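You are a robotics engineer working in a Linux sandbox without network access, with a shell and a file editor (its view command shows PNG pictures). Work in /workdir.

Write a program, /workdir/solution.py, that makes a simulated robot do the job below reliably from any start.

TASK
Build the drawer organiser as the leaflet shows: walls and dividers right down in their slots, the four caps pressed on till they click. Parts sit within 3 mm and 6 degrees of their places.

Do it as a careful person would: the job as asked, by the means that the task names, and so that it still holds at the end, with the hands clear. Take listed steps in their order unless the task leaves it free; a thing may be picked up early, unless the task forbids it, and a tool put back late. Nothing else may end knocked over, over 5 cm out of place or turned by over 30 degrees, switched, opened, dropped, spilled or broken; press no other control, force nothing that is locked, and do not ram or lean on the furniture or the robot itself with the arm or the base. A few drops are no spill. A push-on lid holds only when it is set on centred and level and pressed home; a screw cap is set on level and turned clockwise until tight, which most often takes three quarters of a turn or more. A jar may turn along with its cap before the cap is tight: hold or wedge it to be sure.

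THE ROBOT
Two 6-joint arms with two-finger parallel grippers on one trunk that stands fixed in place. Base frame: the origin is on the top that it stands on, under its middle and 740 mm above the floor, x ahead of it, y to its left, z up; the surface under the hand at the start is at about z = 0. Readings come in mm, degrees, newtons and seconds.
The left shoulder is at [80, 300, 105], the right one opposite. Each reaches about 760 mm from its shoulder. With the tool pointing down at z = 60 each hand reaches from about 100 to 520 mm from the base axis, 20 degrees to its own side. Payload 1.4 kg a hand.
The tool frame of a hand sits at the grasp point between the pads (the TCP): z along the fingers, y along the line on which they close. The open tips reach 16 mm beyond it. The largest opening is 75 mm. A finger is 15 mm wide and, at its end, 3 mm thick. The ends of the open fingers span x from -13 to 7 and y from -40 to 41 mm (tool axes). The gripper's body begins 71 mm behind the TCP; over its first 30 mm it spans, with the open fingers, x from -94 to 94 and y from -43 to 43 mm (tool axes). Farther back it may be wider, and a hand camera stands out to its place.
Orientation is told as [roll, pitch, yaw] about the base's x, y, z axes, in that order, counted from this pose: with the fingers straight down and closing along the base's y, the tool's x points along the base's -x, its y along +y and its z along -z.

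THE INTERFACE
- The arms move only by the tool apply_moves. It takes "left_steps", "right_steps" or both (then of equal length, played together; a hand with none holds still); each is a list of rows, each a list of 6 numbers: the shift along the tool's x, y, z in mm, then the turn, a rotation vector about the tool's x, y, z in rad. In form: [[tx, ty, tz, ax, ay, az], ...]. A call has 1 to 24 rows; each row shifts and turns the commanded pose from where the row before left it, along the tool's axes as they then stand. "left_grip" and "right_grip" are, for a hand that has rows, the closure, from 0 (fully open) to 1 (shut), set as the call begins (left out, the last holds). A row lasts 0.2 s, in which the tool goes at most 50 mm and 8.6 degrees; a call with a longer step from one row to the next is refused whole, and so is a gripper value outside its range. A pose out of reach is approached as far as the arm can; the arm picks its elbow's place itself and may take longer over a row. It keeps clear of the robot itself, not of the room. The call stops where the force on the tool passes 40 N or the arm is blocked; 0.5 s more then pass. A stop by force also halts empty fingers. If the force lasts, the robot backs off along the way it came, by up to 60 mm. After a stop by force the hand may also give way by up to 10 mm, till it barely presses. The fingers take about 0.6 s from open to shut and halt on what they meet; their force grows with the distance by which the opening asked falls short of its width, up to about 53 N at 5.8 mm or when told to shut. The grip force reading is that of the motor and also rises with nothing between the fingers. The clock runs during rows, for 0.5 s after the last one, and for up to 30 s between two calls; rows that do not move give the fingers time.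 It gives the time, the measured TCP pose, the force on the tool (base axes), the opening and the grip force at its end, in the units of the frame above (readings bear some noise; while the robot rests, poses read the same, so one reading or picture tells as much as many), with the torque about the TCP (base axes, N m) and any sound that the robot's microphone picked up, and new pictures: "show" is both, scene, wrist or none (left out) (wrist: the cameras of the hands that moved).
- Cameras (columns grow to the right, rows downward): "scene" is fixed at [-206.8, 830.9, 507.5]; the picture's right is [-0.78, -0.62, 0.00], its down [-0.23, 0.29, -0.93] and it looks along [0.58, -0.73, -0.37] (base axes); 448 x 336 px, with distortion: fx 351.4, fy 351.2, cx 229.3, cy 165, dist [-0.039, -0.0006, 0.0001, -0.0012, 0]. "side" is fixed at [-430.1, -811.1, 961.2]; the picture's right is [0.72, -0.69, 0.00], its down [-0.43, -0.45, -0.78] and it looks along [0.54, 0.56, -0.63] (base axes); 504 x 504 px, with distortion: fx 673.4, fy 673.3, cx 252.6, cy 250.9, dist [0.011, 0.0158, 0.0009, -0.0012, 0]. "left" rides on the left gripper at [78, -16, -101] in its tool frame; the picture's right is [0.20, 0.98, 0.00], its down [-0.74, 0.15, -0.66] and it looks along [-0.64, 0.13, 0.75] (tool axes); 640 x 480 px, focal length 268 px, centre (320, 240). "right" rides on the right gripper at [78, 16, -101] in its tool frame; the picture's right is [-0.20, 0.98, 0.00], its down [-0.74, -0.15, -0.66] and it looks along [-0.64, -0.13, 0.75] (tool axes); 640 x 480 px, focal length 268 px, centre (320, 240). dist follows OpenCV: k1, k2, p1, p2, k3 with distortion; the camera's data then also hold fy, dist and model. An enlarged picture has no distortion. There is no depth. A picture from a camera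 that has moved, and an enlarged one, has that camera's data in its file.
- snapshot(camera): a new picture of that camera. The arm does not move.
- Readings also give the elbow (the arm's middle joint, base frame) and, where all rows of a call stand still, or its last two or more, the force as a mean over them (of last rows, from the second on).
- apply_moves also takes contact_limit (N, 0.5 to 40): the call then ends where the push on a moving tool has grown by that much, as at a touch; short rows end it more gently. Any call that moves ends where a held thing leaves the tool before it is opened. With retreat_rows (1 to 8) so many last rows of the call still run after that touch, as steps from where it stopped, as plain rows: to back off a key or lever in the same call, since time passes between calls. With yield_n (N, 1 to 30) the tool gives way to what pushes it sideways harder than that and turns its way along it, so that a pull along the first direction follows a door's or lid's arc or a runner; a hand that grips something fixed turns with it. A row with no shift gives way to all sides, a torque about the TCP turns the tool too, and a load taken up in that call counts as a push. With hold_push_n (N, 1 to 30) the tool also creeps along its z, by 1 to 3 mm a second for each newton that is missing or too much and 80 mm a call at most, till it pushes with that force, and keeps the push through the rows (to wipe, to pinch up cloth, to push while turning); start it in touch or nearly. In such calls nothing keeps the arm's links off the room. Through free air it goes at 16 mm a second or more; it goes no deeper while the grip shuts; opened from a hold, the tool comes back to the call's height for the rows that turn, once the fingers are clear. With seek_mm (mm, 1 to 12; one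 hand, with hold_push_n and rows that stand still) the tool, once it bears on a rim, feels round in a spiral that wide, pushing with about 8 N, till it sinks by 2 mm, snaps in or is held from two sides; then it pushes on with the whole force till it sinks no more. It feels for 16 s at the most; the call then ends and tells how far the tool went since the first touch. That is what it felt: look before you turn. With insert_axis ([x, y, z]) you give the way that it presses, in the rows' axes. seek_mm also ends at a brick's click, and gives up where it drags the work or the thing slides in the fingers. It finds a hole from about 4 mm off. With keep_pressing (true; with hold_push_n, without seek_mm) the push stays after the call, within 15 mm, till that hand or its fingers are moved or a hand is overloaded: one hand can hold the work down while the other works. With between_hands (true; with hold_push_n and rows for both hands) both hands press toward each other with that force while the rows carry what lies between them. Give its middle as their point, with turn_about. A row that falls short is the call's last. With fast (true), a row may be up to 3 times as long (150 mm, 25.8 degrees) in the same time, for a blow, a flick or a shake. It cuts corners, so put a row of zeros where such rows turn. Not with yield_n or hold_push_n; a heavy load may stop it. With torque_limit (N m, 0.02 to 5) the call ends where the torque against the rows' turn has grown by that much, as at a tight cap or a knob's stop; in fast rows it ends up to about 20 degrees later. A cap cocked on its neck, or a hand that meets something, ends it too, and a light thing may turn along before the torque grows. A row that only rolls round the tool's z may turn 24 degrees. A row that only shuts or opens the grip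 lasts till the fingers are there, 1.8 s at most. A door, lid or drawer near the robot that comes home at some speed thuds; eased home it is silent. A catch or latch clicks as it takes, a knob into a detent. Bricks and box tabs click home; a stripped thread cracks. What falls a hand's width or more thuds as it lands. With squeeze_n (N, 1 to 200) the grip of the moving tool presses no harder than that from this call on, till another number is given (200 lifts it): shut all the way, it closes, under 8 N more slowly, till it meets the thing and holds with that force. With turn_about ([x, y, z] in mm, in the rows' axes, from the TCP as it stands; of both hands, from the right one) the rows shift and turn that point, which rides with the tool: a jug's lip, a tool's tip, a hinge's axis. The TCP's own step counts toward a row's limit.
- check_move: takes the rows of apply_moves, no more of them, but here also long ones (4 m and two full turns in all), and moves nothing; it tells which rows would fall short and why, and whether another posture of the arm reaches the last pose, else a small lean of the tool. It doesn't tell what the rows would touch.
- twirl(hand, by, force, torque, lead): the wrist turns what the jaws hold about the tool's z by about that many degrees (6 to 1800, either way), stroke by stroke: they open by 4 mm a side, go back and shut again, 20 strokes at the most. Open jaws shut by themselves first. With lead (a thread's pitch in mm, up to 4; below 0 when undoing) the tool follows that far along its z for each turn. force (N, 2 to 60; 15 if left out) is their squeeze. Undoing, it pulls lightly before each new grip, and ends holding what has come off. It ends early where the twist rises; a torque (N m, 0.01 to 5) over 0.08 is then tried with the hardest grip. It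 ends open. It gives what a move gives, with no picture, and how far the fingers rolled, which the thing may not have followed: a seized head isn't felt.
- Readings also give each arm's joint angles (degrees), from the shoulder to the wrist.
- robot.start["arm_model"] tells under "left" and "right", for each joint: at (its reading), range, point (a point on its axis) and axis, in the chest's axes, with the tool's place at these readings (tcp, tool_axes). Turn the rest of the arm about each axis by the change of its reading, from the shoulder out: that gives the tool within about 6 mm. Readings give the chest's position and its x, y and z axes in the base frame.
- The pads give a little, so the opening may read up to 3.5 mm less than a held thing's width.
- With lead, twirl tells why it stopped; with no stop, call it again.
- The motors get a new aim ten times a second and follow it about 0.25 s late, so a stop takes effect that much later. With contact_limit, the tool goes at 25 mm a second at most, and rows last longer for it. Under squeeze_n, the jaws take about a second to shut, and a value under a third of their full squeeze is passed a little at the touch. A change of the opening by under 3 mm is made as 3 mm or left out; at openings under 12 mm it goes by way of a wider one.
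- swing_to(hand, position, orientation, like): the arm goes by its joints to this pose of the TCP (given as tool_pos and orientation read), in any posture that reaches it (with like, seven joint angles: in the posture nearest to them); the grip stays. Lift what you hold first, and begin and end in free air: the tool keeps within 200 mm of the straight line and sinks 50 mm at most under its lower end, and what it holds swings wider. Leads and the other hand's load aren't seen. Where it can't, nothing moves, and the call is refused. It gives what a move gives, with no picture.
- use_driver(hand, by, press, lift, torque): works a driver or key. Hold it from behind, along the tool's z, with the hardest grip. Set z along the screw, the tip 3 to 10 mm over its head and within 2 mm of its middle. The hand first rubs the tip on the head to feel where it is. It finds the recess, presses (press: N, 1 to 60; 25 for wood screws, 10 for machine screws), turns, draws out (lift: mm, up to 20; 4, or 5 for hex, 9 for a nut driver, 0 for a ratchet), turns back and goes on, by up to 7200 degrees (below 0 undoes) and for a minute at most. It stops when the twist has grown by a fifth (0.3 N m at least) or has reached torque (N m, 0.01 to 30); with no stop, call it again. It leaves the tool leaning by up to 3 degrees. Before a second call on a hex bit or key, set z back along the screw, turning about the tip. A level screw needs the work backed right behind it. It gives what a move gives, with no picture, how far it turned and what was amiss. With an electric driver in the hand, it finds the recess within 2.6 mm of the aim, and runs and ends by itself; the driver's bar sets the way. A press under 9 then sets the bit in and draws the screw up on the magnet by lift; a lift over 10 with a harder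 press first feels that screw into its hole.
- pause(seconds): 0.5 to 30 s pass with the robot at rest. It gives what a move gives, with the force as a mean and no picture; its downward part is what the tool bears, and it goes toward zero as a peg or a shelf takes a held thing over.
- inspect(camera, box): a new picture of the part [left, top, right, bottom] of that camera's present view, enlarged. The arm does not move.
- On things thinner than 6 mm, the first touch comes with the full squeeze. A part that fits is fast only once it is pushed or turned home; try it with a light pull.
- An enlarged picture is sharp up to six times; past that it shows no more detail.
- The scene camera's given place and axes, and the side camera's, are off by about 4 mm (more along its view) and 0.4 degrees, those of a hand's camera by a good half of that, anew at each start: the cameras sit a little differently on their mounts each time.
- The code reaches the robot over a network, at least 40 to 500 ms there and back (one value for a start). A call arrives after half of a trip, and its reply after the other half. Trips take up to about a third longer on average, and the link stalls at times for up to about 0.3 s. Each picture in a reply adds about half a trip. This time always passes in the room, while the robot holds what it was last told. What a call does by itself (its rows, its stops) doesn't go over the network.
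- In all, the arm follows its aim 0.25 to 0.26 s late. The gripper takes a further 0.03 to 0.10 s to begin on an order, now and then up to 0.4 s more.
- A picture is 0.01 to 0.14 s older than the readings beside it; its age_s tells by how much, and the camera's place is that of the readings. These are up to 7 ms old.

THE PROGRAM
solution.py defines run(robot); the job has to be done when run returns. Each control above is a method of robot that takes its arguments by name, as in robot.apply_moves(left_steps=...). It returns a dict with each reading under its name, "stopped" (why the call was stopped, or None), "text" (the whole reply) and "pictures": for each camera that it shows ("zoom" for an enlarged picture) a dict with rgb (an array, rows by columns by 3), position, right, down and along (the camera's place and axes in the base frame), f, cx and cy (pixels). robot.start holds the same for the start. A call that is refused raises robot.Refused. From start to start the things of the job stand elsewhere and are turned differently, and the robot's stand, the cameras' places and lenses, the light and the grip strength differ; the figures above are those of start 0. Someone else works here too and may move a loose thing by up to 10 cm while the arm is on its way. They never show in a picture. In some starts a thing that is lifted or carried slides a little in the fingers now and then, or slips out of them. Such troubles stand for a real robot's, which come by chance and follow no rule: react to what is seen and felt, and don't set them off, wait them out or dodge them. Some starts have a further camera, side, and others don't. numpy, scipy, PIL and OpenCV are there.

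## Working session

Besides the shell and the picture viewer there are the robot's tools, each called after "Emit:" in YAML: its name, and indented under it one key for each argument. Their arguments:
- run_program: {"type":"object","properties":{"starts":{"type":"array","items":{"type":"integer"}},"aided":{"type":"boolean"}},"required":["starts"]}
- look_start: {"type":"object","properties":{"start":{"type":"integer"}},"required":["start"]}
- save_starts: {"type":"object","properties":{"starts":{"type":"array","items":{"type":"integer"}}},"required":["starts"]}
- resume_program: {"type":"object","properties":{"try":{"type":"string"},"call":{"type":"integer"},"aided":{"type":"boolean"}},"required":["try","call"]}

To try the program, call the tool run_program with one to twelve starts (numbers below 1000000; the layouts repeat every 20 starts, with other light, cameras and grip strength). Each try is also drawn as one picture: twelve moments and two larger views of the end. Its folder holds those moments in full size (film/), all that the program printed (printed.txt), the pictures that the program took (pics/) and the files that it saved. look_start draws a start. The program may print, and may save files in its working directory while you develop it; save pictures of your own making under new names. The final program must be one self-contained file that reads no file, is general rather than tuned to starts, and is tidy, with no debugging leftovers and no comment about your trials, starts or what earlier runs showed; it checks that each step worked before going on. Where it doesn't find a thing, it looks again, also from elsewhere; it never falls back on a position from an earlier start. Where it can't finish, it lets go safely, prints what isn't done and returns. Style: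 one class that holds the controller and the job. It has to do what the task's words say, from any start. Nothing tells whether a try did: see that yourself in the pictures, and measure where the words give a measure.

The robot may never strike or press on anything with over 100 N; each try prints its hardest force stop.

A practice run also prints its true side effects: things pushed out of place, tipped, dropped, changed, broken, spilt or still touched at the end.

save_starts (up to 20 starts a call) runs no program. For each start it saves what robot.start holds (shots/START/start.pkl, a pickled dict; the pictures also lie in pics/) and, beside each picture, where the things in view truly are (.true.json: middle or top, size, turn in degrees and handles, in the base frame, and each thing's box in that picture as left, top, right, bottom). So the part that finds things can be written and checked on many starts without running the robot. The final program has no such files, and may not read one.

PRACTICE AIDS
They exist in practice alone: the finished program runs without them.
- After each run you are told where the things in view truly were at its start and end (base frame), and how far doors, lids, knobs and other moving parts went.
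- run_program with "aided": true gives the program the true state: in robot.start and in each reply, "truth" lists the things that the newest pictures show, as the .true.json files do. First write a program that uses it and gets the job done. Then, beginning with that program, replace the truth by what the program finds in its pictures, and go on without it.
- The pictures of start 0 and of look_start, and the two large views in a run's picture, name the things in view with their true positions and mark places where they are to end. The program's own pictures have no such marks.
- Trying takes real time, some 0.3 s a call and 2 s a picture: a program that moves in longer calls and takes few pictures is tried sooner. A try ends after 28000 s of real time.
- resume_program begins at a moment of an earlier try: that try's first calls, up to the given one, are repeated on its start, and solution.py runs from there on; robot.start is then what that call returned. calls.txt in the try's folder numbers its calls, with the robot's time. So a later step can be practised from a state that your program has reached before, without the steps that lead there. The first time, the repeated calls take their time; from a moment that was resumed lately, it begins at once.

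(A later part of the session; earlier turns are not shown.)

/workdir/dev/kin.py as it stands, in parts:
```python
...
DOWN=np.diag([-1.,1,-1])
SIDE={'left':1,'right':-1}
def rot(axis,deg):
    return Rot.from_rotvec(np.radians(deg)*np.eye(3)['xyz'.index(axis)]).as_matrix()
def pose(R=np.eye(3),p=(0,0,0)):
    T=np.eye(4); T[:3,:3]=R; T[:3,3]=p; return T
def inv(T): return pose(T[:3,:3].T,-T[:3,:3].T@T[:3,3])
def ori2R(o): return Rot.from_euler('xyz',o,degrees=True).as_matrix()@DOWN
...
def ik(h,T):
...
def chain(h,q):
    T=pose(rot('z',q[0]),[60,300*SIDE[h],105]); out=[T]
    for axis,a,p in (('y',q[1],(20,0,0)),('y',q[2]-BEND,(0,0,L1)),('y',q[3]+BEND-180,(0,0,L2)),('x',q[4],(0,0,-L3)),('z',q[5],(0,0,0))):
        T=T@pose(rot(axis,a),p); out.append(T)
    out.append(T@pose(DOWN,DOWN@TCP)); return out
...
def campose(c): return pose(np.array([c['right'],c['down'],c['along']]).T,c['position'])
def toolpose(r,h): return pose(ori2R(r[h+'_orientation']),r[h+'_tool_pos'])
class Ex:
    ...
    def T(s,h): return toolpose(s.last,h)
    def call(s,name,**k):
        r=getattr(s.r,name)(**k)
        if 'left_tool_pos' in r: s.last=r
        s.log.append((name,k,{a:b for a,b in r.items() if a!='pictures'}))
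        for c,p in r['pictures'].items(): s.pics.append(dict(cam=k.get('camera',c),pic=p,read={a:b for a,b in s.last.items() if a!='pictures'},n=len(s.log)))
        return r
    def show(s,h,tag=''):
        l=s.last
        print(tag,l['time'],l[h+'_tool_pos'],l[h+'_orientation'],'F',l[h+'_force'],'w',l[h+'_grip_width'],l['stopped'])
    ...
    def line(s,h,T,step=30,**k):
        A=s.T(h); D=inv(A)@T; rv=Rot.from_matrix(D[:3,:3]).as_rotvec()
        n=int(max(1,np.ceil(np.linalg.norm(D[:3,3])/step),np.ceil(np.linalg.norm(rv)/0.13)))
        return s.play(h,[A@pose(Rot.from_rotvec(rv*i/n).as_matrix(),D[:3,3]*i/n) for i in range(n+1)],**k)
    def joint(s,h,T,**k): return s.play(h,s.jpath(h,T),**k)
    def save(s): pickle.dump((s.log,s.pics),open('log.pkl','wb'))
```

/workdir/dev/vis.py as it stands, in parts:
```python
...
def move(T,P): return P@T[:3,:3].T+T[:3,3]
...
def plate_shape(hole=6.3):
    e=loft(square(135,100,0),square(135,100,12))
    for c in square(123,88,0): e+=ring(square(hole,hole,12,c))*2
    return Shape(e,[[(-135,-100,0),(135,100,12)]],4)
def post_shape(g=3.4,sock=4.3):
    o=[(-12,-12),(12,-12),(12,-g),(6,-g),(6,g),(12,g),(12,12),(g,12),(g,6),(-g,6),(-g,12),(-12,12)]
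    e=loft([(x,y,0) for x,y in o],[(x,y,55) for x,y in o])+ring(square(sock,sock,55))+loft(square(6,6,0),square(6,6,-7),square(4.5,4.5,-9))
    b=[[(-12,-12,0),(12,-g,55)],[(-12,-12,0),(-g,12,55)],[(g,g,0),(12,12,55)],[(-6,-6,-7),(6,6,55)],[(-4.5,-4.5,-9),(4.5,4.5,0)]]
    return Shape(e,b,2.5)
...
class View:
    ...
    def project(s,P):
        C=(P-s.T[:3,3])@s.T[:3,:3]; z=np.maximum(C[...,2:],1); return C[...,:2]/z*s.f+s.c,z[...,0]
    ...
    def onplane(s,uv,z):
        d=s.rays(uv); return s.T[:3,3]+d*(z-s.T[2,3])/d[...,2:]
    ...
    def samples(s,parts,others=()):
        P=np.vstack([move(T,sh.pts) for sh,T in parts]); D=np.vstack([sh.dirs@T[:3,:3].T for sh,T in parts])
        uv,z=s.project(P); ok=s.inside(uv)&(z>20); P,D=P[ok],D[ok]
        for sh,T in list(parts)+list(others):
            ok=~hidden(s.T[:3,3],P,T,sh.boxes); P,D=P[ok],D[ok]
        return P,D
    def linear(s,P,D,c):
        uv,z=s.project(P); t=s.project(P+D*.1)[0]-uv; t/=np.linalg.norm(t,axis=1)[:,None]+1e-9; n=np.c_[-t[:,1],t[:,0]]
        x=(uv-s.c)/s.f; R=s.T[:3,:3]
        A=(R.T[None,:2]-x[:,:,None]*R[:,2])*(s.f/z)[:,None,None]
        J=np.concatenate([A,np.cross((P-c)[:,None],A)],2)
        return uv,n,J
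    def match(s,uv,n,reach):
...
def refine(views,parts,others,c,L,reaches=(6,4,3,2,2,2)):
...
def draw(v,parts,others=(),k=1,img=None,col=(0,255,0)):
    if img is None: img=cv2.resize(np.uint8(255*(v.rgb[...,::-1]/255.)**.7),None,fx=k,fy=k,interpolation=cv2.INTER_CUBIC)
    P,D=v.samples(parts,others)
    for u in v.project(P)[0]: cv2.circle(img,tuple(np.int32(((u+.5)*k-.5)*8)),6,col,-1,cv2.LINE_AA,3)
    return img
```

```bash
cd /workdir/dev; export OMP_NUM_THREADS=1 OPENBLAS_NUM_THREADS=1; cat > cal2.py <<'E'
from vis import *
np.set_printoptions(precision=2,suppress=True,linewidth=170)
D=pickle.load(open('cal1.pkl','rb'))
AX=[2,1,1,1,0,2]
def screws(h,q,c):
    F=chain(h,q); ax=np.array([F[j][:3,AX[j]] for j in range(6)]); pt=np.array([F[j][:3,3] for j in range(6)])
    S=np.c_[np.cross(ax,c-pt),ax].T
    masses=[(1,move(F[1],np.array([0,0,150.])),1.3),(2,move(F[2],np.array([0,0,130.])),1.0),(3,move(F[3],np.array([0,0,-50.])),.45),(4,move(F[4],np.array([0,0,0.])),.4),(5,move(F[6],np.array([-35,0,-100.])),.8)]
    tau=np.array([sum(ax[j]@np.cross(p-pt[j],[0,0,-9.81*m])/1000 for k,p,m in masses if k>=j) for j in range(6)])
    return S,tau
def run(s,feats,show=False):
    rows=[];ys=[];meta=[]
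    for hi,h in enumerate(SIDE):
        prev=None
        for r in D[s]:
            if r['h']!=h: continue
            q=ik(h,toolpose(r['read'],h))[0]; dq=np.zeros(6) if prev is None else q-prev; prev=q
            if r['q']<.55: continue
            c=r['T0'][:3,3]; S,tau=screws(h,q,c); S=S*np.radians(1); Rc=r['T0'][:3,:3]
            cols=[(S,2.),(np.block([[Rc,0*Rc],[0*Rc,Rc*np.radians(1)*.12]]),2.)]
            if 'k' in feats: cols.append((S*tau,.5))
            if 'b' in feats: cols.append((S*np.tanh(tau/.05),1.))
            if 'd' in feats: cols.append((S*np.sign(dq),1.))
            if 'g' in feats: cols.append((S*(q-[0,30,80,60,0,0])/57,1.))
            if 'e' in feats: cols+= [(S*np.sin(np.radians(q)),1.),(S*np.cos(np.radians(q)),1.)]
            if 'm' in feats: cols.append((np.c_[np.eye(6)[:,:3],np.vstack([np.cross(np.eye(3),c-[60,300*SIDE[h],0]).T,np.eye(3)])*np.radians(1)*.2],2.))
            A=np.hstack([a*k for a,k in cols]); n=A.shape[1]
            pl=np.c_[np.eye(6)[:,:2],np.r_[np.cross([0,0,1],c-[380,0,0]),0,0,1]*np.radians(1)]*.4
            A=np.hstack([A*(hi==0),A*(hi==1),pl])
            y=np.r_[r['T'][:3,3]-c,Rot.from_matrix(r['T'][:3,:3]@Rc.T).as_rotvec()]
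            W=np.diag([1,1,1,300,300,300.])
            rows.append(W@A);ys.append(W@y);meta.append((hi,q,tau,dq))
    A=np.vstack(rows);y=np.concatenate(ys); x=np.linalg.solve(A.T@A+np.eye(A.shape[1])*.3,A.T@y); e=(y-A@x).reshape(-1,6)
    e[:,3:]*=57.3/300
    print(s,feats,'rms',np.sqrt((e**2).mean(0)))
    if show:
        sc=np.concatenate([[k]*a.shape[1] for a,k in cols])
        for hi in (0,1): print((x[hi*n:hi*n+n]*sc).reshape(-1,6))
for s in D:
    for f in ('','k','b','d','kb','kbd','kbg','kbe','kbm','kbdg'): run(s,f)
for s in D: run(s,'kbd',True)
E
python3 cal2.py
```

```text
3  rms [1.32 1.11 1.13 0.28 0.22 0.16]
3 k rms [1.21 1.04 1.13 0.27 0.2  0.16]
3 b rms [1.32 1.09 1.14 0.28 0.21 0.16]
3 d rms [1.29 1.07 1.14 0.28 0.22 0.14]
3 kb rms [1.2  1.04 1.11 0.26 0.19 0.16]
3 kbd rms [1.16 1.   1.13 0.24 0.18 0.14]
3 kbg rms [1.2  1.02 1.09 0.26 0.18 0.16]
3 kbe rms [1.2  1.   1.07 0.26 0.18 0.15]
3 kbm rms [0.95 0.81 0.88 0.17 0.17 0.14]
3 kbdg rms [1.18 0.98 1.11 0.24 0.17 0.14]
7  rms [1.01 1.23 1.17 0.3  0.19 0.15]
7 k rms [0.94 1.19 1.14 0.27 0.17 0.15]
7 b rms [1.01 1.21 1.16 0.29 0.16 0.14]
7 d rms [0.99 1.11 1.06 0.29 0.18 0.12]
7 kb rms [0.96 1.2  1.13 0.26 0.14 0.14]
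7 kbd rms [0.94 1.08 1.04 0.25 0.14 0.13]
7 kbg rms [0.9  1.16 1.12 0.26 0.14 0.15]
7 kbe rms [0.87 1.13 1.07 0.25 0.15 0.15]
7 kbm rms [0.62 0.73 0.88 0.12 0.1  0.14]
7 kbdg rms [0.88 1.06 1.03 0.24 0.14 0.13]
13  rms [2.09 4.31 5.12 0.8  0.33 0.22]
13 k rms [1.95 4.21 4.88 0.79 0.3  0.22]
13 b rms [2.08 4.29 5.1  0.8  0.32 0.22]
13 d rms [2.01 4.28 5.13 0.79 0.31 0.19]
13 kb rms [1.96 4.22 4.89 0.78 0.3  0.22]
13 kbd rms [1.96 4.21 4.91 0.76 0.28 0.18]
13 kbg rms [1.85 4.12 4.82 0.77 0.3  0.24]
13 kbe rms [1.82 4.12 4.77 0.78 0.29 0.24]
13 kbm rms [1.89 4.07 4.87 0.78 0.31 0.2 ]
13 kbdg rms [1.87 4.12 4.87 0.75 0.28 0.2 ]
3 kbd rms [1.16 1.   1.13 0.24 0.18 0.14]
[[-0.44 -0.4  -0.42  0.48  1.52 -1.45]
 [-2.5   0.63  0.55 -0.25  0.76  1.93]
 [ 0.    0.07  0.08  0.44 -1.35 -0.02]
 [ 0.   -0.1  -0.11 -0.09  0.34 -0.01]
 [-0.09 -0.11 -0.03 -0.03 -0.03 -0.05]]
[[ 0.63  0.02 -0.69  0.56 -1.71  1.03]
 [-0.62  1.26  5.89  2.29 -1.24 -0.78]
 [ 0.    0.03  0.09  0.51 -0.53  0.03]
 [ 0.    0.   -0.17 -0.02  0.01 -0.14]
 [-0.09  0.01 -0.03 -0.03 -0.1   0.04]]
7 kbd rms [0.94 1.08 1.04 0.25 0.14 0.13]
[[-0.38  0.02 -0.3   0.64  0.41  1.87]
 [-1.34 -0.13  7.8   0.04  0.5   0.54]
 [ 0.    0.03  0.09  0.   -1.57 -0.02]
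 [ 0.    0.01 -0.08  0.17  0.13 -0.14]
 [-0.06  0.01 -0.01 -0.03 -0.12 -0.06]]
[[-0.74  0.35 -1.37  2.09  0.07  4.08]
 [ 1.51 -2.86  2.1   2.11  1.34  0.1 ]
 [ 0.    0.04  0.21  0.01 -1.26 -0.03]
 [ 0.    0.09 -0.34  0.71  0.29 -0.03]
 [-0.14 -0.08  0.   -0.06 -0.11  0.03]]
13 kbd rms [1.96 4.21 4.91 0.76 0.28 0.18]
[[-1.6  -0.85  0.89 -2.97  0.97 -0.17]
 [-0.68  3.5  -2.45 -0.94  0.42  0.65]
 [ 0.    0.06 -0.02  0.13  0.04 -0.05]
 [ 0.   -0.21  0.22 -0.01 -0.01 -0.03]
 [-0.09 -0.04 -0.03 -0.02 -0.05 -0.09]]
[[-1.71  0.61 -9.08  4.16  0.38 -4.18]
 [ 1.39 -6.41  6.51 -0.39  0.5   0.89]
 [ 0.    0.11  1.5  -0.44  2.07  0.08]
 [ 0.    0.15 -2.27  0.72 -0.15 -0.02]
 [-0.1  -0.08 -0.16 -0.    0.16  0.03]]
```

```bash
cd /workdir/dev; export OMP_NUM_THREADS=1 OPENBLAS_NUM_THREADS=1; cat > t.py <<'E'
from vis import *
import json
from scipy.optimize import least_squares
def load(f):
    j=json.load(open(f+'.json')); j['rgb']=cv2.imread(f+'.png')[...,::-1]; return View(j,campose(j))
def pnp(v,P,U):
    K=np.array([[v.f,0,v.c[0]],[0,v.f,v.c[1]],[0,0,1]]); _,r,t=cv2.solvePnP(np.array(P,float),np.array(U,float),K,None,flags=cv2.SOLVEPNP_SQPNP)
    return v.T@pose(Rot.from_rotvec(r.ravel()).as_matrix(),t.ravel())
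d='/workdir/runs/004_start2/pics/'
PS=post_shape(); ims=[]
jobs=[('001_zoom',[(12,12,55),(12,-12,55),(12,-12,0),(12,12,0),(-12,12,0)],[(62,140),(133,318),(492,377),(485,202),(527,189)]),
('021_zoom',[(-12,-12,55),(12,-12,55),(12,12,55),(-12,12,55)],[(471,166),(226,97),(172,328),(397,384)]),
('002_zoom',[(12,12,55),(12,-12,55),(12,-12,0),(12,12,0)],[(371,316),(158,249),(130,410),(281,456)])]
for f,P,U in jobs:
    v=load(d+f); 
    if f=='021_zoom': P=[(-12,-12,55),(-12,12,55),(12,12,55),(12,-12,55)]
    best=None
    for PP in (P,[(p[1],p[0],p[2]) for p in P]):
        T=pnp(v,PP,U)
        for i in range(2):
            M,q,n,H,res=refine([v],[(PS,T)],[],T[:3,3],np.diag([3,3,3,.1,.1,.1]),(10,6,4,3,2)); T=M@T
        if best is None or q>best[0]: best=(q,T)
    q,T=best; print(f,q,T[:3,3])
    ims.append(draw(v,[(PS,T)]))
    if f=='021_zoom':
        v.T=inv(T)@v.T; print(v.onplane([(285,199),(368,221),(346,299),(265,278),(205,187),(256,201),(248,265),(190,250),(255,349),(268,297),(330,314),(316,365)],55).round(2)[:,:2])
D=pickle.load(open('cal1.pkl','rb'))
log,pics=pickle.load(open(f'/workdir/runs/005_start7/log.pkl','rb'))
for i in (32,3):
    v=View(pics[i]['pic'],D[7][i]['T']); im=draw(v,[(plate_shape(),pose(rot('z',89),[440,56,0]))],k=3)
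    u=v.project(np.array([[440,56,0.]]))[0][0]*3; x=int(np.clip(u[0]-480,0,960)); y=int(np.clip(u[1]-260,0,960)); ims.append(im[y:y+480,x:x+960])
cv2.imwrite('m.png',np.vstack([np.hstack(ims[:3]),np.hstack(ims[3:])]))
E
python3 t.py
```

```text
001_zoom 0.599092678667692 [376.79588073 190.9724659   22.87983717]
021_zoom 0.7596837779773695 [405.40830855 448.29150963  19.23221438]
[[ 4.16 -4.15]
 [-4.18 -4.18]
 [-4.37  4.18]
 [ 4.04  4.19]
 [11.87 -3.25]
 [ 6.81 -3.22]
 [ 6.    3.32]
 [11.9   3.33]
 [ 3.13 11.98]
 [ 3.25  6.07]
 [-3.26  6.17]
 [-3.41 12.04]]
002_zoom 0.49263391158716596 [384.51158051 311.65585121  19.64760775]
```

View /workdir/dev/m.png

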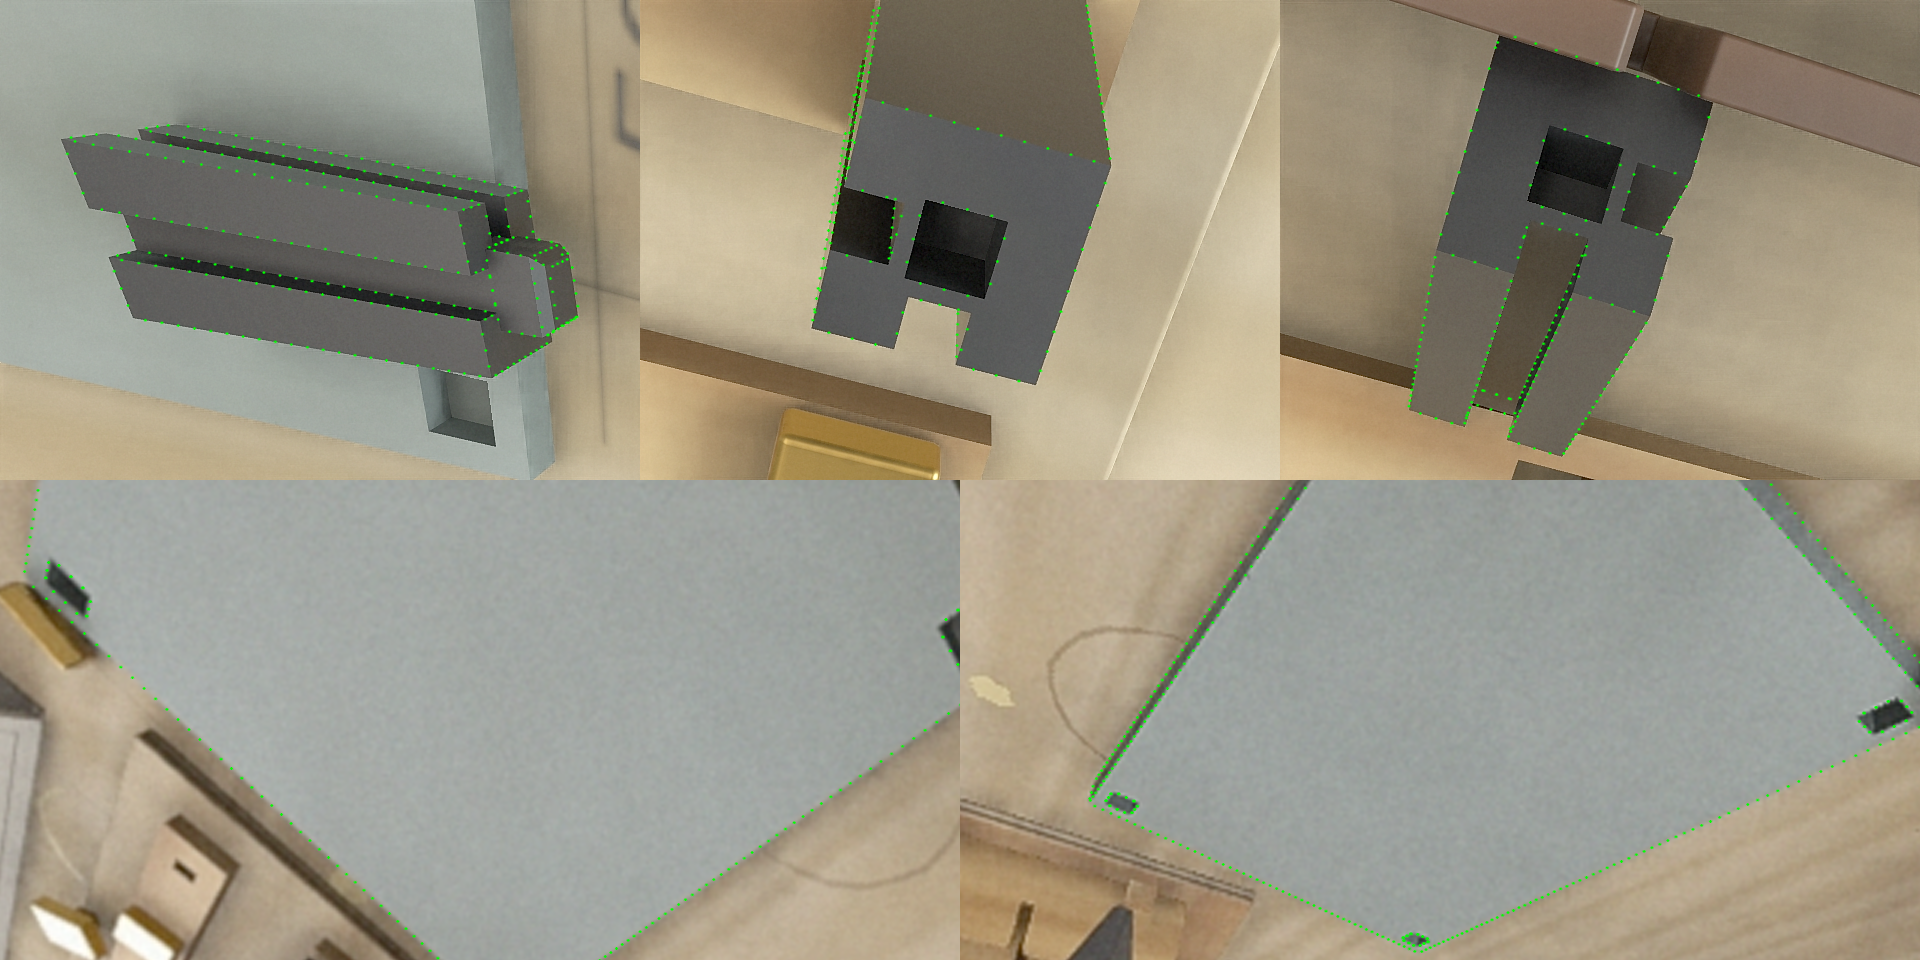

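```bash
cd /workdir/dev; export OMP_NUM_THREADS=1 OPENBLAS_NUM_THREADS=1; cat > cal3.py <<'E'
from vis import *
np.set_printoptions(precision=2,suppress=True,linewidth=170)
D=pickle.load(open('cal1.pkl','rb')); PL=plate_shape(); OBS={}
for s in D:
    log,pics=pickle.load(open(f'/workdir/runs/005_start{s}/log.pkl','rb'))
    tr=[t for t in pics[0]['read']['truth'] if t['name']=='organiser bottom'][0]
    Tp=pose(rot('z',tr['yaw']),[*tr['centre'][:2],0]); OBS[s]=[]
    for h in SIDE:
        H=0;g=0
        for p,r in zip(pics,D[s]):
            if r['h']!=h or r['q']<.55: continue
            v=View(p['pic'],r['T'],h); P,Dr=v.samples([(PL,Tp)]); uv,n,J=v.linear(P,Dr,v.T[:3,3]); off,w,sg=v.match(uv,n,2)
            w=w/(1+(off/.7)**2); j=w.argmax(1); a=np.arange(len(j)); res=off[a,j]; w=w[a,j]/(1+(res/.7)**2)
            x=(uv-v.c)/v.f; nx=(n*x).sum(1); 
            OBS[s].append(dict(h=h,P=P,e=uv+n*res[:,None],n=n,w=w,sg=np.sign(sg[a,j]),T0=r['T0'],read=r['read'],T=r['T']))
            B=np.c_[nx*2.68,nx*(x**2).sum(1)*2.68,n,np.sign(sg[a,j])]; A=np.einsum('ni,nij->nj',n,J)
            A*=np.sqrt(w)[:,None];B*=np.sqrt(w)[:,None];y=res*np.sqrt(w); Q=np.linalg.qr(A)[0]; B-=Q@(Q.T@B); H=H+B.T@B; g=g+B.T@y
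        print(s,h,'f% k1% cx cy bias',np.linalg.solve(H,g),np.sqrt(np.diag(np.linalg.inv(H)))*.3)
pickle.dump(OBS,open('cal3.pkl','wb'))
E
python3 cal3.py
```

```text
3 left f% k1% cx cy bias [-0.04  0.04 -0.06  0.17 -0.09] [0.06 0.04 0.11 0.26 0.  ]
3 right f% k1% cx cy bias [-0.07  0.02 -0.09  0.15 -0.1 ] [0.07 0.05 0.1  0.28 0.01]
7 left f% k1% cx cy bias [-0.02 -0.02  0.17  0.15 -0.04] [0.05 0.04 0.11 0.23 0.  ]
7 right f% k1% cx cy bias [ 0.07 -0.04 -0.26  0.6  -0.1 ] [0.06 0.04 0.12 0.25 0.  ]
13 left f% k1% cx cy bias [ 0.02 -0.11 -0.06 -0.21 -0.06] [0.05 0.04 0.08 0.15 0.  ]
13 right f% k1% cx cy bias [-0.09 -0.08 -0.06  0.28 -0.13] [0.05 0.04 0.1  0.21 0.  ]
```

```bash
cd /workdir/dev; export OMP_NUM_THREADS=1 OPENBLAS_NUM_THREADS=1; cat > cal4.py <<'E'
from vis import *
np.set_printoptions(precision=2,suppress=True,linewidth=190)
OBS=pickle.load(open('cal3.pkl','rb'))
AX=[2,1,1,1,0,2]; RAD=np.pi/180
def frame_twists(F,c):
    R=F[:3,:3]; return np.block([[R,np.cross(R.T,c-F[:3,3]).T*RAD],[0*R,R*RAD]])
def feats(h,q,c,Tc,dq):
    F=chain(h,q); W=[frame_twists(f,c) for f in F[:6]]; S=np.array([W[j][:,3+AX[j]] for j in range(6)]).T
    ax=S[3:].T/RAD; pt=[f[:3,3] for f in F]
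    masses=[(1,move(F[1],np.array([0,0,150.])),1.3),(2,move(F[2],np.array([0,0,130.])),1.0),(3,move(F[3],np.array([0,0,-50.])),.45),(4,move(F[4],np.array([0,0,0.])),.4),(5,move(F[6],np.array([-35,0,-100.])),.8)]
    M=[sum(np.cross(p-pt[j],[0,0,-9.81*m])/1000 for k,p,m in masses if k>=j) for j in range(6)]
    tau=np.array([ax[j]@M[j] for j in range(6)]); C=frame_twists(Tc,c); B=frame_twists(pose(p=[60,300*SIDE[h],0]),c)
    return dict(off=S,camt=C[:,:3],camr=C[:,3:],baset=B[:,:3],baser=B[:,3:5],k=S*tau,b=S*np.tanh(tau/.05),d=S*np.sign(dq),g=S*(q-[0,30,80,60,0,0])/57,
      lt=np.hstack([w[:,:3] for w in W[:5]]),lr=np.hstack([w[:,3:] for w in W[:5]]),len=np.c_[W[1][:,2],W[2][:,2],W[3][:,2]],
      flex=np.array([W[j][:,3:]@F[j][:3,:3].T@M[j] for j in range(6)]).T,e=np.c_[S*np.sin(q*RAD),S*np.cos(q*RAD)])
DATA={}
for s in OBS:
    DATA[s]=[];prev=np.zeros(6)
    for o in OBS[s]:
        h=o['h']; q=ik(h,toolpose(o['read'],h))[0]; dq=q-prev; prev=q; T0=o['T0']; c=T0[:3,3]
        v=View(dict(rgb=np.zeros((4,4,3)),f=268,cx=320,cy=240),o['T']); uv,n,J=v.linear(o['P'],o['P']*0+1,o['T'][:3,3]); A=-np.einsum('ni,nij->nj',o['n'],J)
        r=((o['e']-uv)*o['n']).sum(1)+.09*o['sg']; H=A.T@(A*o['w'][:,None]); dx=np.linalg.solve(H,A.T@(o['w']*r))
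        y=np.r_[o['T'][:3,3]-c,Rot.from_matrix(o['T'][:3,:3]@T0[:3,:3].T).as_rotvec()]+dx
        DATA[s].append((h,feats(h,q,c,T0,dq),y,np.linalg.inv(H)*.6**2,c))
def run(pri,show=False,noise=.05):
    tot=0;E=[]
    for s in DATA:
        rows=[];ys=[];ld=0;raw=[]
        for h,f,y,C,c in DATA[s]:
            if s==13 and np.abs(y[:3]).max()>20: continue
            A=np.hstack([f[k]*v for k,v in pri.items()]); n=A.shape[1]
            pl=np.c_[np.eye(6)[:,:2],np.r_[np.cross([0,0,1],c-[380,0,0]),0,0,1]*RAD]*.3
            A=np.hstack([A*(h=='left'),A*(h=='right'),pl]); C=C+f['off']@f['off'].T*noise**2+np.diag([.1]*3+[.02*RAD]*3)**2
            W=np.linalg.inv(np.linalg.cholesky(C)); rows.append(W@A); ys.append(W@y); ld+=np.linalg.slogdet(C)[1]; raw.append((A,y))
        A=np.vstack(rows);y=np.concatenate(ys); H=A.T@A+np.eye(A.shape[1]); x=np.linalg.solve(H,A.T@y)
        tot+=((y-A@x)**2).sum()+x@x+np.linalg.slogdet(H)[1]+ld; E+=[b-a@x for a,b in raw]
        if show:
            for hi in (0,1):
                i=hi*n; print(s,hi,end=' ')
                for k,v in pri.items(): m=f[k].shape[1]; print(k,x[i:i+m]*v if m<7 else '',end=' '); i+=m
                print()
    E=np.array(E); E[:,3:]/=RAD
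    return tot,np.sqrt((E**2).mean(0))
base=dict(off=2,camt=2,camr=.3)
print(run(base))
cand=dict(baset=2,baser=.4,k=.3,b=.3,d=.1,g=.3,lt=.5,lr=.2,len=1.5,flex=.1,e=.3)
for it in range(7):
    sc={k:run({**base,k:v}) for k,v in cand.items() if k not in base}; k=min(sc,key=lambda k:sc[k][0]); base[k]=cand[k]; print(k,sc[k])
for nz in (.02,.05,.1,.15,.2): print(nz,run(base,noise=nz))
run(base,True,.1)
E
python3 cal4.py
```

```text
(np.float64(-172.98049702255184), array([1.26, 1.12, 1.6 , 0.3 , 0.21, 0.18]))
baser (np.float64(-1819.7770667879456), array([1.18, 0.94, 1.44, 0.23, 0.18, 0.18]))
baset (np.float64(-3421.308899060523), array([1.06, 0.8 , 1.33, 0.21, 0.17, 0.17]))
d (np.float64(-3775.7931498411217), array([1.01, 0.66, 1.3 , 0.21, 0.16, 0.13]))
k (np.float64(-3939.575805474934), array([0.97, 0.63, 1.23, 0.2 , 0.14, 0.12]))
b (np.float64(-3972.6698081499103), array([0.96, 0.63, 1.22, 0.19, 0.13, 0.12]))
lt (np.float64(-3982.303386801541), array([0.94, 0.63, 1.2 , 0.19, 0.13, 0.12]))
flex (np.float64(-3977.8018834996574), array([0.93, 0.63, 1.2 , 0.19, 0.13, 0.12]))
0.02 (np.float64(-3813.415946867987), array([0.95, 0.65, 1.23, 0.19, 0.13, 0.12]))
0.05 (np.float64(-3977.8018834996574), array([0.93, 0.63, 1.2 , 0.19, 0.13, 0.12]))
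0.1 (np.float64(-3847.994184102191), array([0.92, 0.62, 1.19, 0.19, 0.13, 0.12]))
0.15 (np.float64(-3672.601400819077), array([0.92, 0.63, 1.2 , 0.19, 0.14, 0.12]))
0.2 (np.float64(-3505.5017874415807), array([0.92, 0.64, 1.22, 0.2 , 0.14, 0.13]))
3 0 off [-0.28 -0.33  0.45  0.28  1.2  -1.63] camt [-1.73  1.01 -1.74] camr [ 0.04 -0.02  0.14] baser [ 0.06 -0.52] baset [ 4.48 -2.23 -0.33] d [-0.1  -0.04  0.    0.   -0.01 -0.02] k [ 0.    0.03  0.03  0.27 -0.06 -0.  ] b [ 0.   -0.01  0.01  0.04  0.19  0.04] lt  flex [ 0.03 -0.01 -0.02 -0.   -0.01 -0.01] 
3 1 off [ 0.31 -0.15  0.57  0.14 -1.32  1.04] camt [-0.82  1.6   4.13] camr [ 0.32 -0.06 -0.01] baser [-0.13 -0.82] baset [3.76 1.9  0.13] d [-0.11  0.02  0.03  0.03 -0.06 -0.01] k [ 0.   -0.01  0.03  0.28  0.3   0.01] b [ 0.   -0.    0.01  0.12  0.07  0.03] lt  flex [ 0.03  0.02 -0.01  0.03  0.02  0.02] 
7 0 off [0.07 0.2  0.35 0.86 0.11 1.84] camt [-1.23 -0.14  7.56] camr [ 0.14 -0.03 -0.02] baser [ 0.01 -0.95] baset [ 5.49  0.91 -1.31] d [-0.08 -0.01 -0.01 -0.04 -0.04 -0.02] k [ 0.    0.    0.01  0.16  0.02 -0.  ] b [ 0.    0.    0.01  0.13  0.14 -0.01] lt  flex [ 0.02  0.02 -0.01  0.   -0.   -0.  ] 
7 1 off [-0.49  0.07  0.07  2.69  0.52  3.96] camt [ 1.07 -0.48 -0.63] camr [ 0.29  0.19 -0.03] baser [-0.07 -0.7 ] baset [11.73  3.51 -3.4 ] d [-0.11 -0.02  0.01 -0.03 -0.01  0.01] k [ 0.    0.03  0.07  0.19 -0.12  0.  ] b [ 0.    0.    0.    0.11  0.2  -0.02] lt  flex [ 0.02 -0.02 -0.02 -0.01 -0.02 -0.02] 
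13 0 off [-1.22 -0.23  0.02 -2.62  0.84  0.01] camt [-0.42  1.29  0.17] camr [-0.08  0.05  0.06] baser [-0.11 -0.66] baset [-3.5   3.37  0.5 ] d [-0.12 -0.02 -0.01  0.   -0.03 -0.02] k [0.   0.02 0.05 0.15 0.23 0.  ] b [ 0.   -0.01  0.   -0.05  0.11  0.05] lt  flex [0.02 0.01 0.01 0.03 0.02 0.02] 
13 1 off [-1.35  0.23  0.01  2.33  1.01 -4.25] camt [1.28 0.48 3.42] camr [0.12 0.06 0.11] baser [-0.33 -0.45] baset [ 8.8  -0.46 -0.36] d [-0.11 -0.05 -0.01  0.01 -0.04 -0.04] k [ 0.    0.01  0.05  0.17  0.08 -0.  ] b [ 0.    0.01  0.    0.34  0.08 -0.01] lt  flex [ 0.03  0.   -0.02  0.01  0.01  0.01] 
```

```bash
cd /workdir
cat dev/kin.py - > solution.py <<'E'
def zoom(e,cam,c,P,w):
    C=np.array([c['right'],c['down'],c['along']])@(np.array(P)-c['position']); u,v=C[:2]/C[2]*c['f']+[c['cx'],c['cy']]
    H,W=c['rgb'].shape[:2]; hw=max(W/12,w/2*c['f']/C[2]); hh=hw*H/W
    u=np.clip(u,hw,W-hw); v=np.clip(v,hh,H-hh)
    return e.call('inspect',camera=cam,box=[int(u-hw),int(v-hh),int(u+hw),int(v+hh)])
def run(robot):
    e=Ex(robot); h='right'; c=robot.start['pictures']['scene']
    p=np.array([380,-330,170.]); d=p+[0,0,70]-c['position']; d/=np.linalg.norm(d)
    z=np.array([0,0,-1.]); z-=d*(z@d); z/=np.linalg.norm(z)
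    e.line(h,pose(DOWN,[380,-300,130]))
    for x in (-d,np.cross(d,z)):
        R=np.c_[x,np.cross(z,x),z]; T=pose(R,p)
        while ik(h,T)[1]<3 and T[2,3]>100: T[2,3]-=5
        print(ik(h,T),T[2,3])
        e.joint(h,T)
        for g in (0,.68):
            e.call('apply_moves',right_steps=[[0]*6]*4,right_grip=g); e.show(h)
            zoom(e,'scene',c,(e.T(h)@[0,0,-90,1])[:3],330)
            if g: zoom(e,'scene',c,(e.T(h)@[0,0,-25,1])[:3],140)
    e.joint(h,pose(ori2R([0,-5,0]),[380,-300,135]))
    tr=robot.start['truth']
    for g in (0,.25,.5,.75,1):
        e.call('apply_moves',right_steps=[[0]*6]*4,right_grip=g,show='wrist'); e.show(h)
    # panels
    for h,name,pick,yaw,off in (('left','long organiser wall',0,0,1),('right','short organiser wall',0,-90,1),('right','cross divider',2,90,1),('left','long divider',0,0,1)):
        t=[t for t in tr if t['name']==name][pick]; P=np.array(t['centre']); R=ori2R([0,0,yaw]); R=Rot.from_rotvec(R[:,1]*-.25).as_matrix()@R
        T=pose(R,P-R[:,0]*-50+[0,0,0]); T[2,3]=105
        if name=='long divider': T[0,3]+=30;T[2,3]=115
        print(name,ik(h,T))
        e.joint(h,T); c2=e.call('apply_moves',**{h+'_steps':[[0]*6],h+'_grip':0},show='wrist')['pictures'][h]
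        u=rot('z',t['yaw'])[:,0]; L=t['size'][0]/2
        zoom(e,h,c2,P,2*L+50); zoom(e,h,c2,P+u*(L-20),80); zoom(e,h,c2,P,80)
    e.save()
E
```

```text
(no output)
```

Emit:
run_program:
  starts: [5]
  aided: true

```text
start 5: the program ran to its end; ended at 46 s after 39 calls; force stops 0; side effects: none; picture: runs/006_start5/film.png
truly, at the start (base frame, mm): organiser bottom middle [393.0, 20.0, 6.0], turned -176.0 degrees; corner post middle [405.0, 448.0, 41.0], turned -90.0 degrees; corner post middle [405.0, 386.0, 41.0], turned -90.0 degrees; corner post middle [443.0, 232.0, 41.0], turned 159.0 degrees; corner post middle [438.0, 280.0, 41.0], turned -21.0 degrees; long organiser wall middle [248.0, 355.0, 37.0], turned -90.0 degrees; short organiser wall middle [341.0, -155.0, 37.0], turned 4.0 degrees; long organiser wall middle [294.0, 355.0, 37.0], turned -90.0 degrees; short organiser wall middle [344.0, -203.0, 37.0], turned 4.0 degrees; long divider middle [340.0, 355.0, 37.0], turned -90.0 degrees; cross divider middle [347.0, -251.0, 37.0], turned 4.0 degrees; cross divider middle [351.0, -298.0, 37.0], turned 4.0 degrees; cross divider middle [354.0, -346.0, 37.0], turned 4.0 degrees; post cap middle [470.0, 448.0, 19.0], turned -90.0 degrees; post cap middle [501.0, 386.0, 18.0], turned 59.0 degrees; post cap middle [527.0, 277.0, 15.0], turned 97.0 degrees
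truly, at the end (base frame, mm): organiser bottom middle [393.0, 20.0, 6.0], turned -176.0 degrees; corner post middle [405.0, 448.0, 41.0], turned -90.0 degrees; corner post middle [405.0, 386.0, 41.0], turned -90.0 degrees; corner post middle [443.0, 232.0, 41.0], turned 159.0 degrees; corner post middle [438.0, 280.0, 41.0], turned -21.0 degrees; long organiser wall middle [248.0, 355.0, 37.0], turned -90.0 degrees; short organiser wall middle [341.0, -155.0, 37.0], turned 4.0 degrees; long organiser wall middle [294.0, 355.0, 37.0], turned -90.0 degrees; short organiser wall middle [344.0, -203.0, 37.0], turned 4.0 degrees; long divider middle [340.0, 355.0, 37.0], turned -90.0 degrees; cross divider middle [347.0, -251.0, 37.0], turned 4.0 degrees; cross divider middle [351.0, -298.0, 37.0], turned 4.0 degrees; cross divider middle [354.0, -346.0, 37.0], turned 4.0 degrees; post cap middle [470.0, 448.0, 19.0], turned -90.0 degrees; post cap middle [501.0, 386.0, 18.0], turned 59.0 degrees; post cap middle [527.0, 277.0, 15.0], turned 97.0 degrees
(array([ 0.317813  , 26.04001438, 76.67028171, 84.46375112, -3.8423056 ,
       28.03007864]), np.float64(3.5362488816850686)) 115.0
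 3.9 [380.0, -330.2, 116.8] [-0.4, 7.6, 28.1] F [-0.8, 0.0, -0.8] w 75.1 None
 6.1 [380.1, -331.4, 117.1] [-0.3, 7.8, 28.4] F [0.0, -0.6, 0.0] w 24.4 None
(array([ -9.01341222,  22.83544892,  78.68736985,  84.9371567 ,
        -4.95235212, -52.67739565]), np.float64(3.0628432951714473)) 120.0
 11.7 [380.2, -329.7, 118.2] [-8.2, 0.1, -60.8] F [0.8, -0.7, -0.2] w 74.8 None
 13.9 [380.2, -329.7, 118.1] [-8.2, 0.1, -60.9] F [1.0, -0.4, 0.2] w 24.1 None
 18.8 [379.4, -301.5, 135.4] [-0.4, -4.6, -0.5] F [-0.6, -0.2, 0.4] w 75.1 None
 20.6 [380.4, -301.2, 134.9] [-0.3, -4.8, -0.4] F [0.7, 0.2, 0.1] w 56.0 None
 22.4 [380.3, -300.9, 134.9] [-0.3, -4.8, -0.3] F [-0.2, -0.3, -1.2] w 38.0 None
 24.2 [380.0, -300.9, 134.9] [-0.2, -4.9, -0.4] F [0.5, 0.0, 0.1] w 19.1 None
 26.0 [380.2, -300.6, 135.8] [-0.2, -4.9, -0.4] F [0.2, -0.1, -0.4] w 0.0 None
long organiser wall (array([ 21.30336252, -31.35145881, 130.89438756,  67.07546468,
        -5.15689462, -20.69800269]), np.float64(20.924535323950067))
short organiser wall (array([  34.3377688 ,   17.33164009,   87.96219205,   82.90216233,
        -11.78782483, -125.1852926 ]), np.float64(-7.185292604035254))
cross divider (array([-17.54588299,   9.18938763,  97.93675187,  77.27568212,
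        13.64430901, 108.07275023]), np.float64(9.927249770984176))
long divider (array([ 11.80989305,  -4.63627294, 110.51523407,  60.0882003 ,
        -2.90240995, -11.45260235]), np.float64(27.911799699293894))
```

```bash
cd /workdir/dev; cat > t.py <<'E'
from vis import *
log,pics=pickle.load(open('/workdir/runs/006_start5/log.pkl','rb'))
ims=[]
for i,p in enumerate(pics[:6]):
    v=View(p['pic'],campose(p['pic'])); T=toolpose(p['read'],'right'); im=cv2.resize(np.uint8(255*(v.rgb[...,::-1]/255.)**.55),(640,480),interpolation=cv2.INTER_CUBIC); k=640/v.w
    ax=1 if i<3 else 0; st=10 if i%3==2 else 20
    for a in range(-140,141,st):
        for z in range(-240,41,st):
            P=np.array([0,0,z],float); P[ax]=a; u=v.project(move(T,P))[0]*k
            cv2.circle(im,tuple(np.int32(u)),2 if a==0 or z==0 else 1,(0,0,255) if a%100==0 or z%100==0 else (0,255,0),-1)
            if z==20 and a%40==0: cv2.putText(im,str(a),tuple(np.int32(u)),0,.4,(255,0,0))
    ims.append(im)
cv2.imwrite('m.png',np.vstack([np.hstack(ims[:3]),np.hstack(ims[3:])]))
E
python3 t.py
```

```text
(no output)
```

View /workdir/dev/m.png

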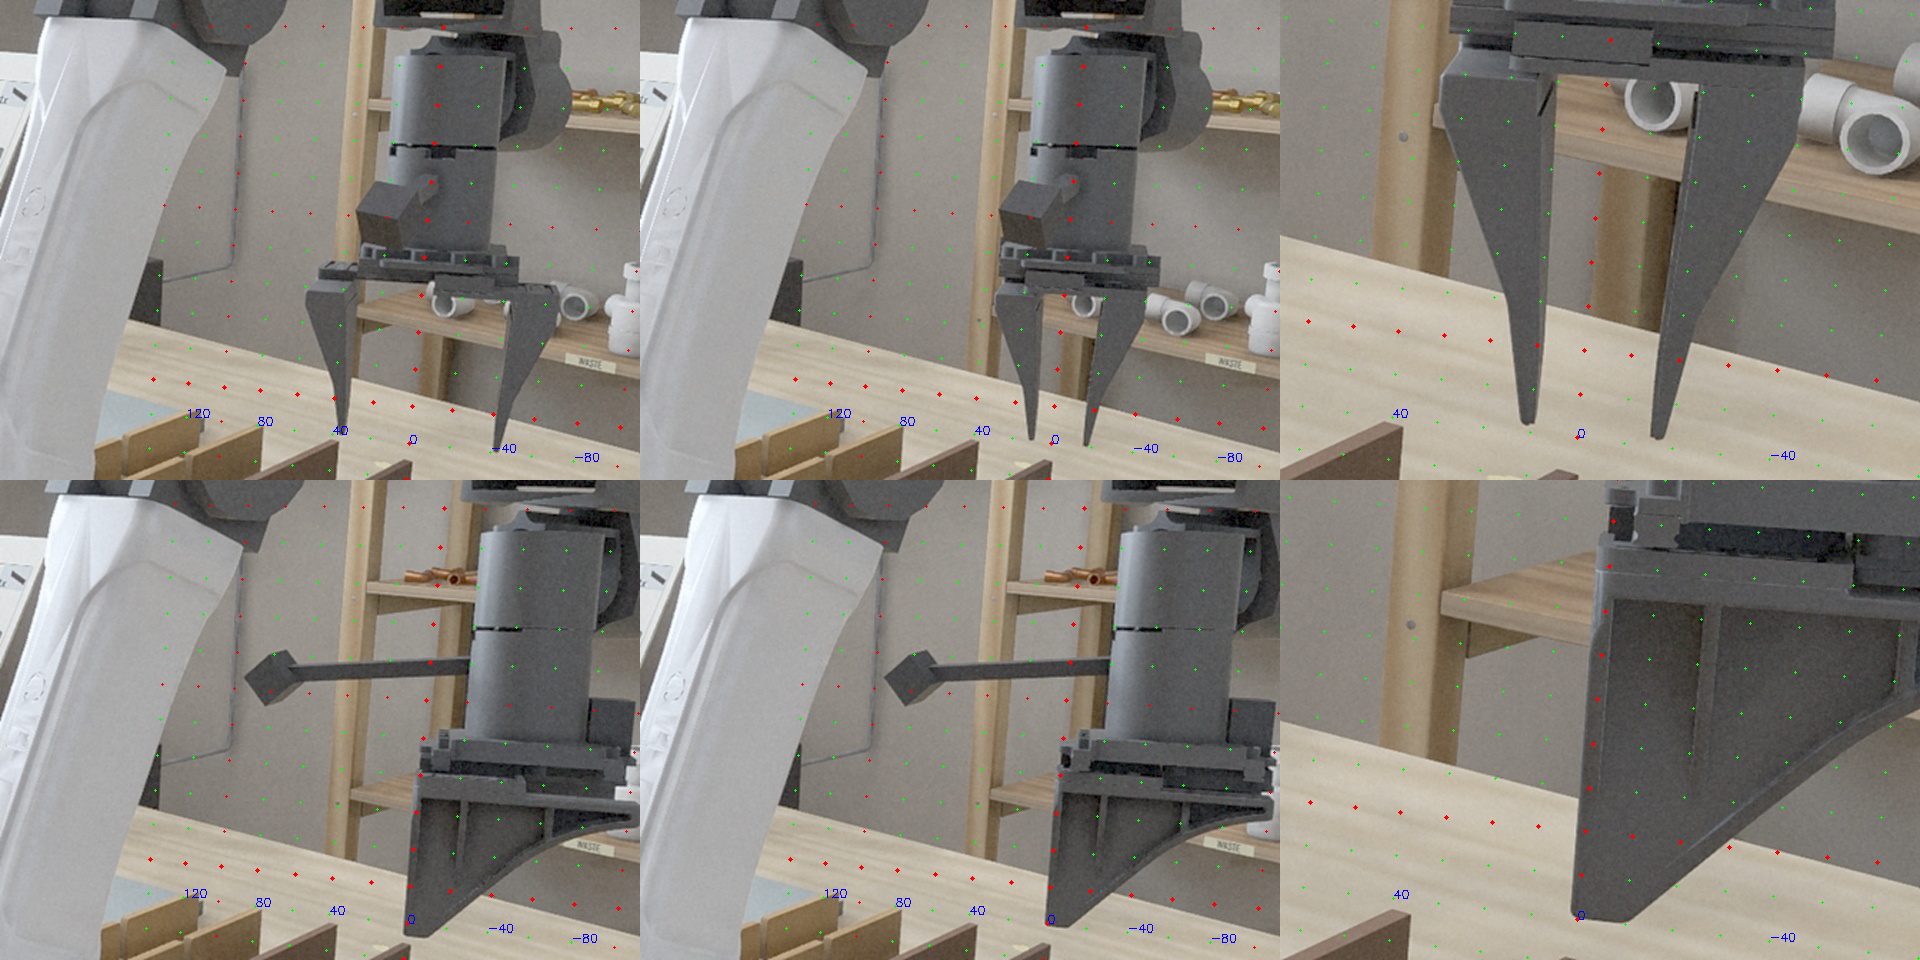

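```bash
cd /workdir/dev
cat > t.py <<'E'
from vis import *
log,pics=pickle.load(open('/workdir/runs/006_start5/log.pkl','rb'))
ims=[np.uint8(255*(p['pic']['rgb'][...,::-1]/255.)**.6) for p in pics]
cv2.imwrite('m.png',np.vstack([np.hstack([ims[i] for i in r]) for r in ((12,13,16),(20,21,22),(24,25,26))]))
E
python3 t.py
```

```text
(no output)
```

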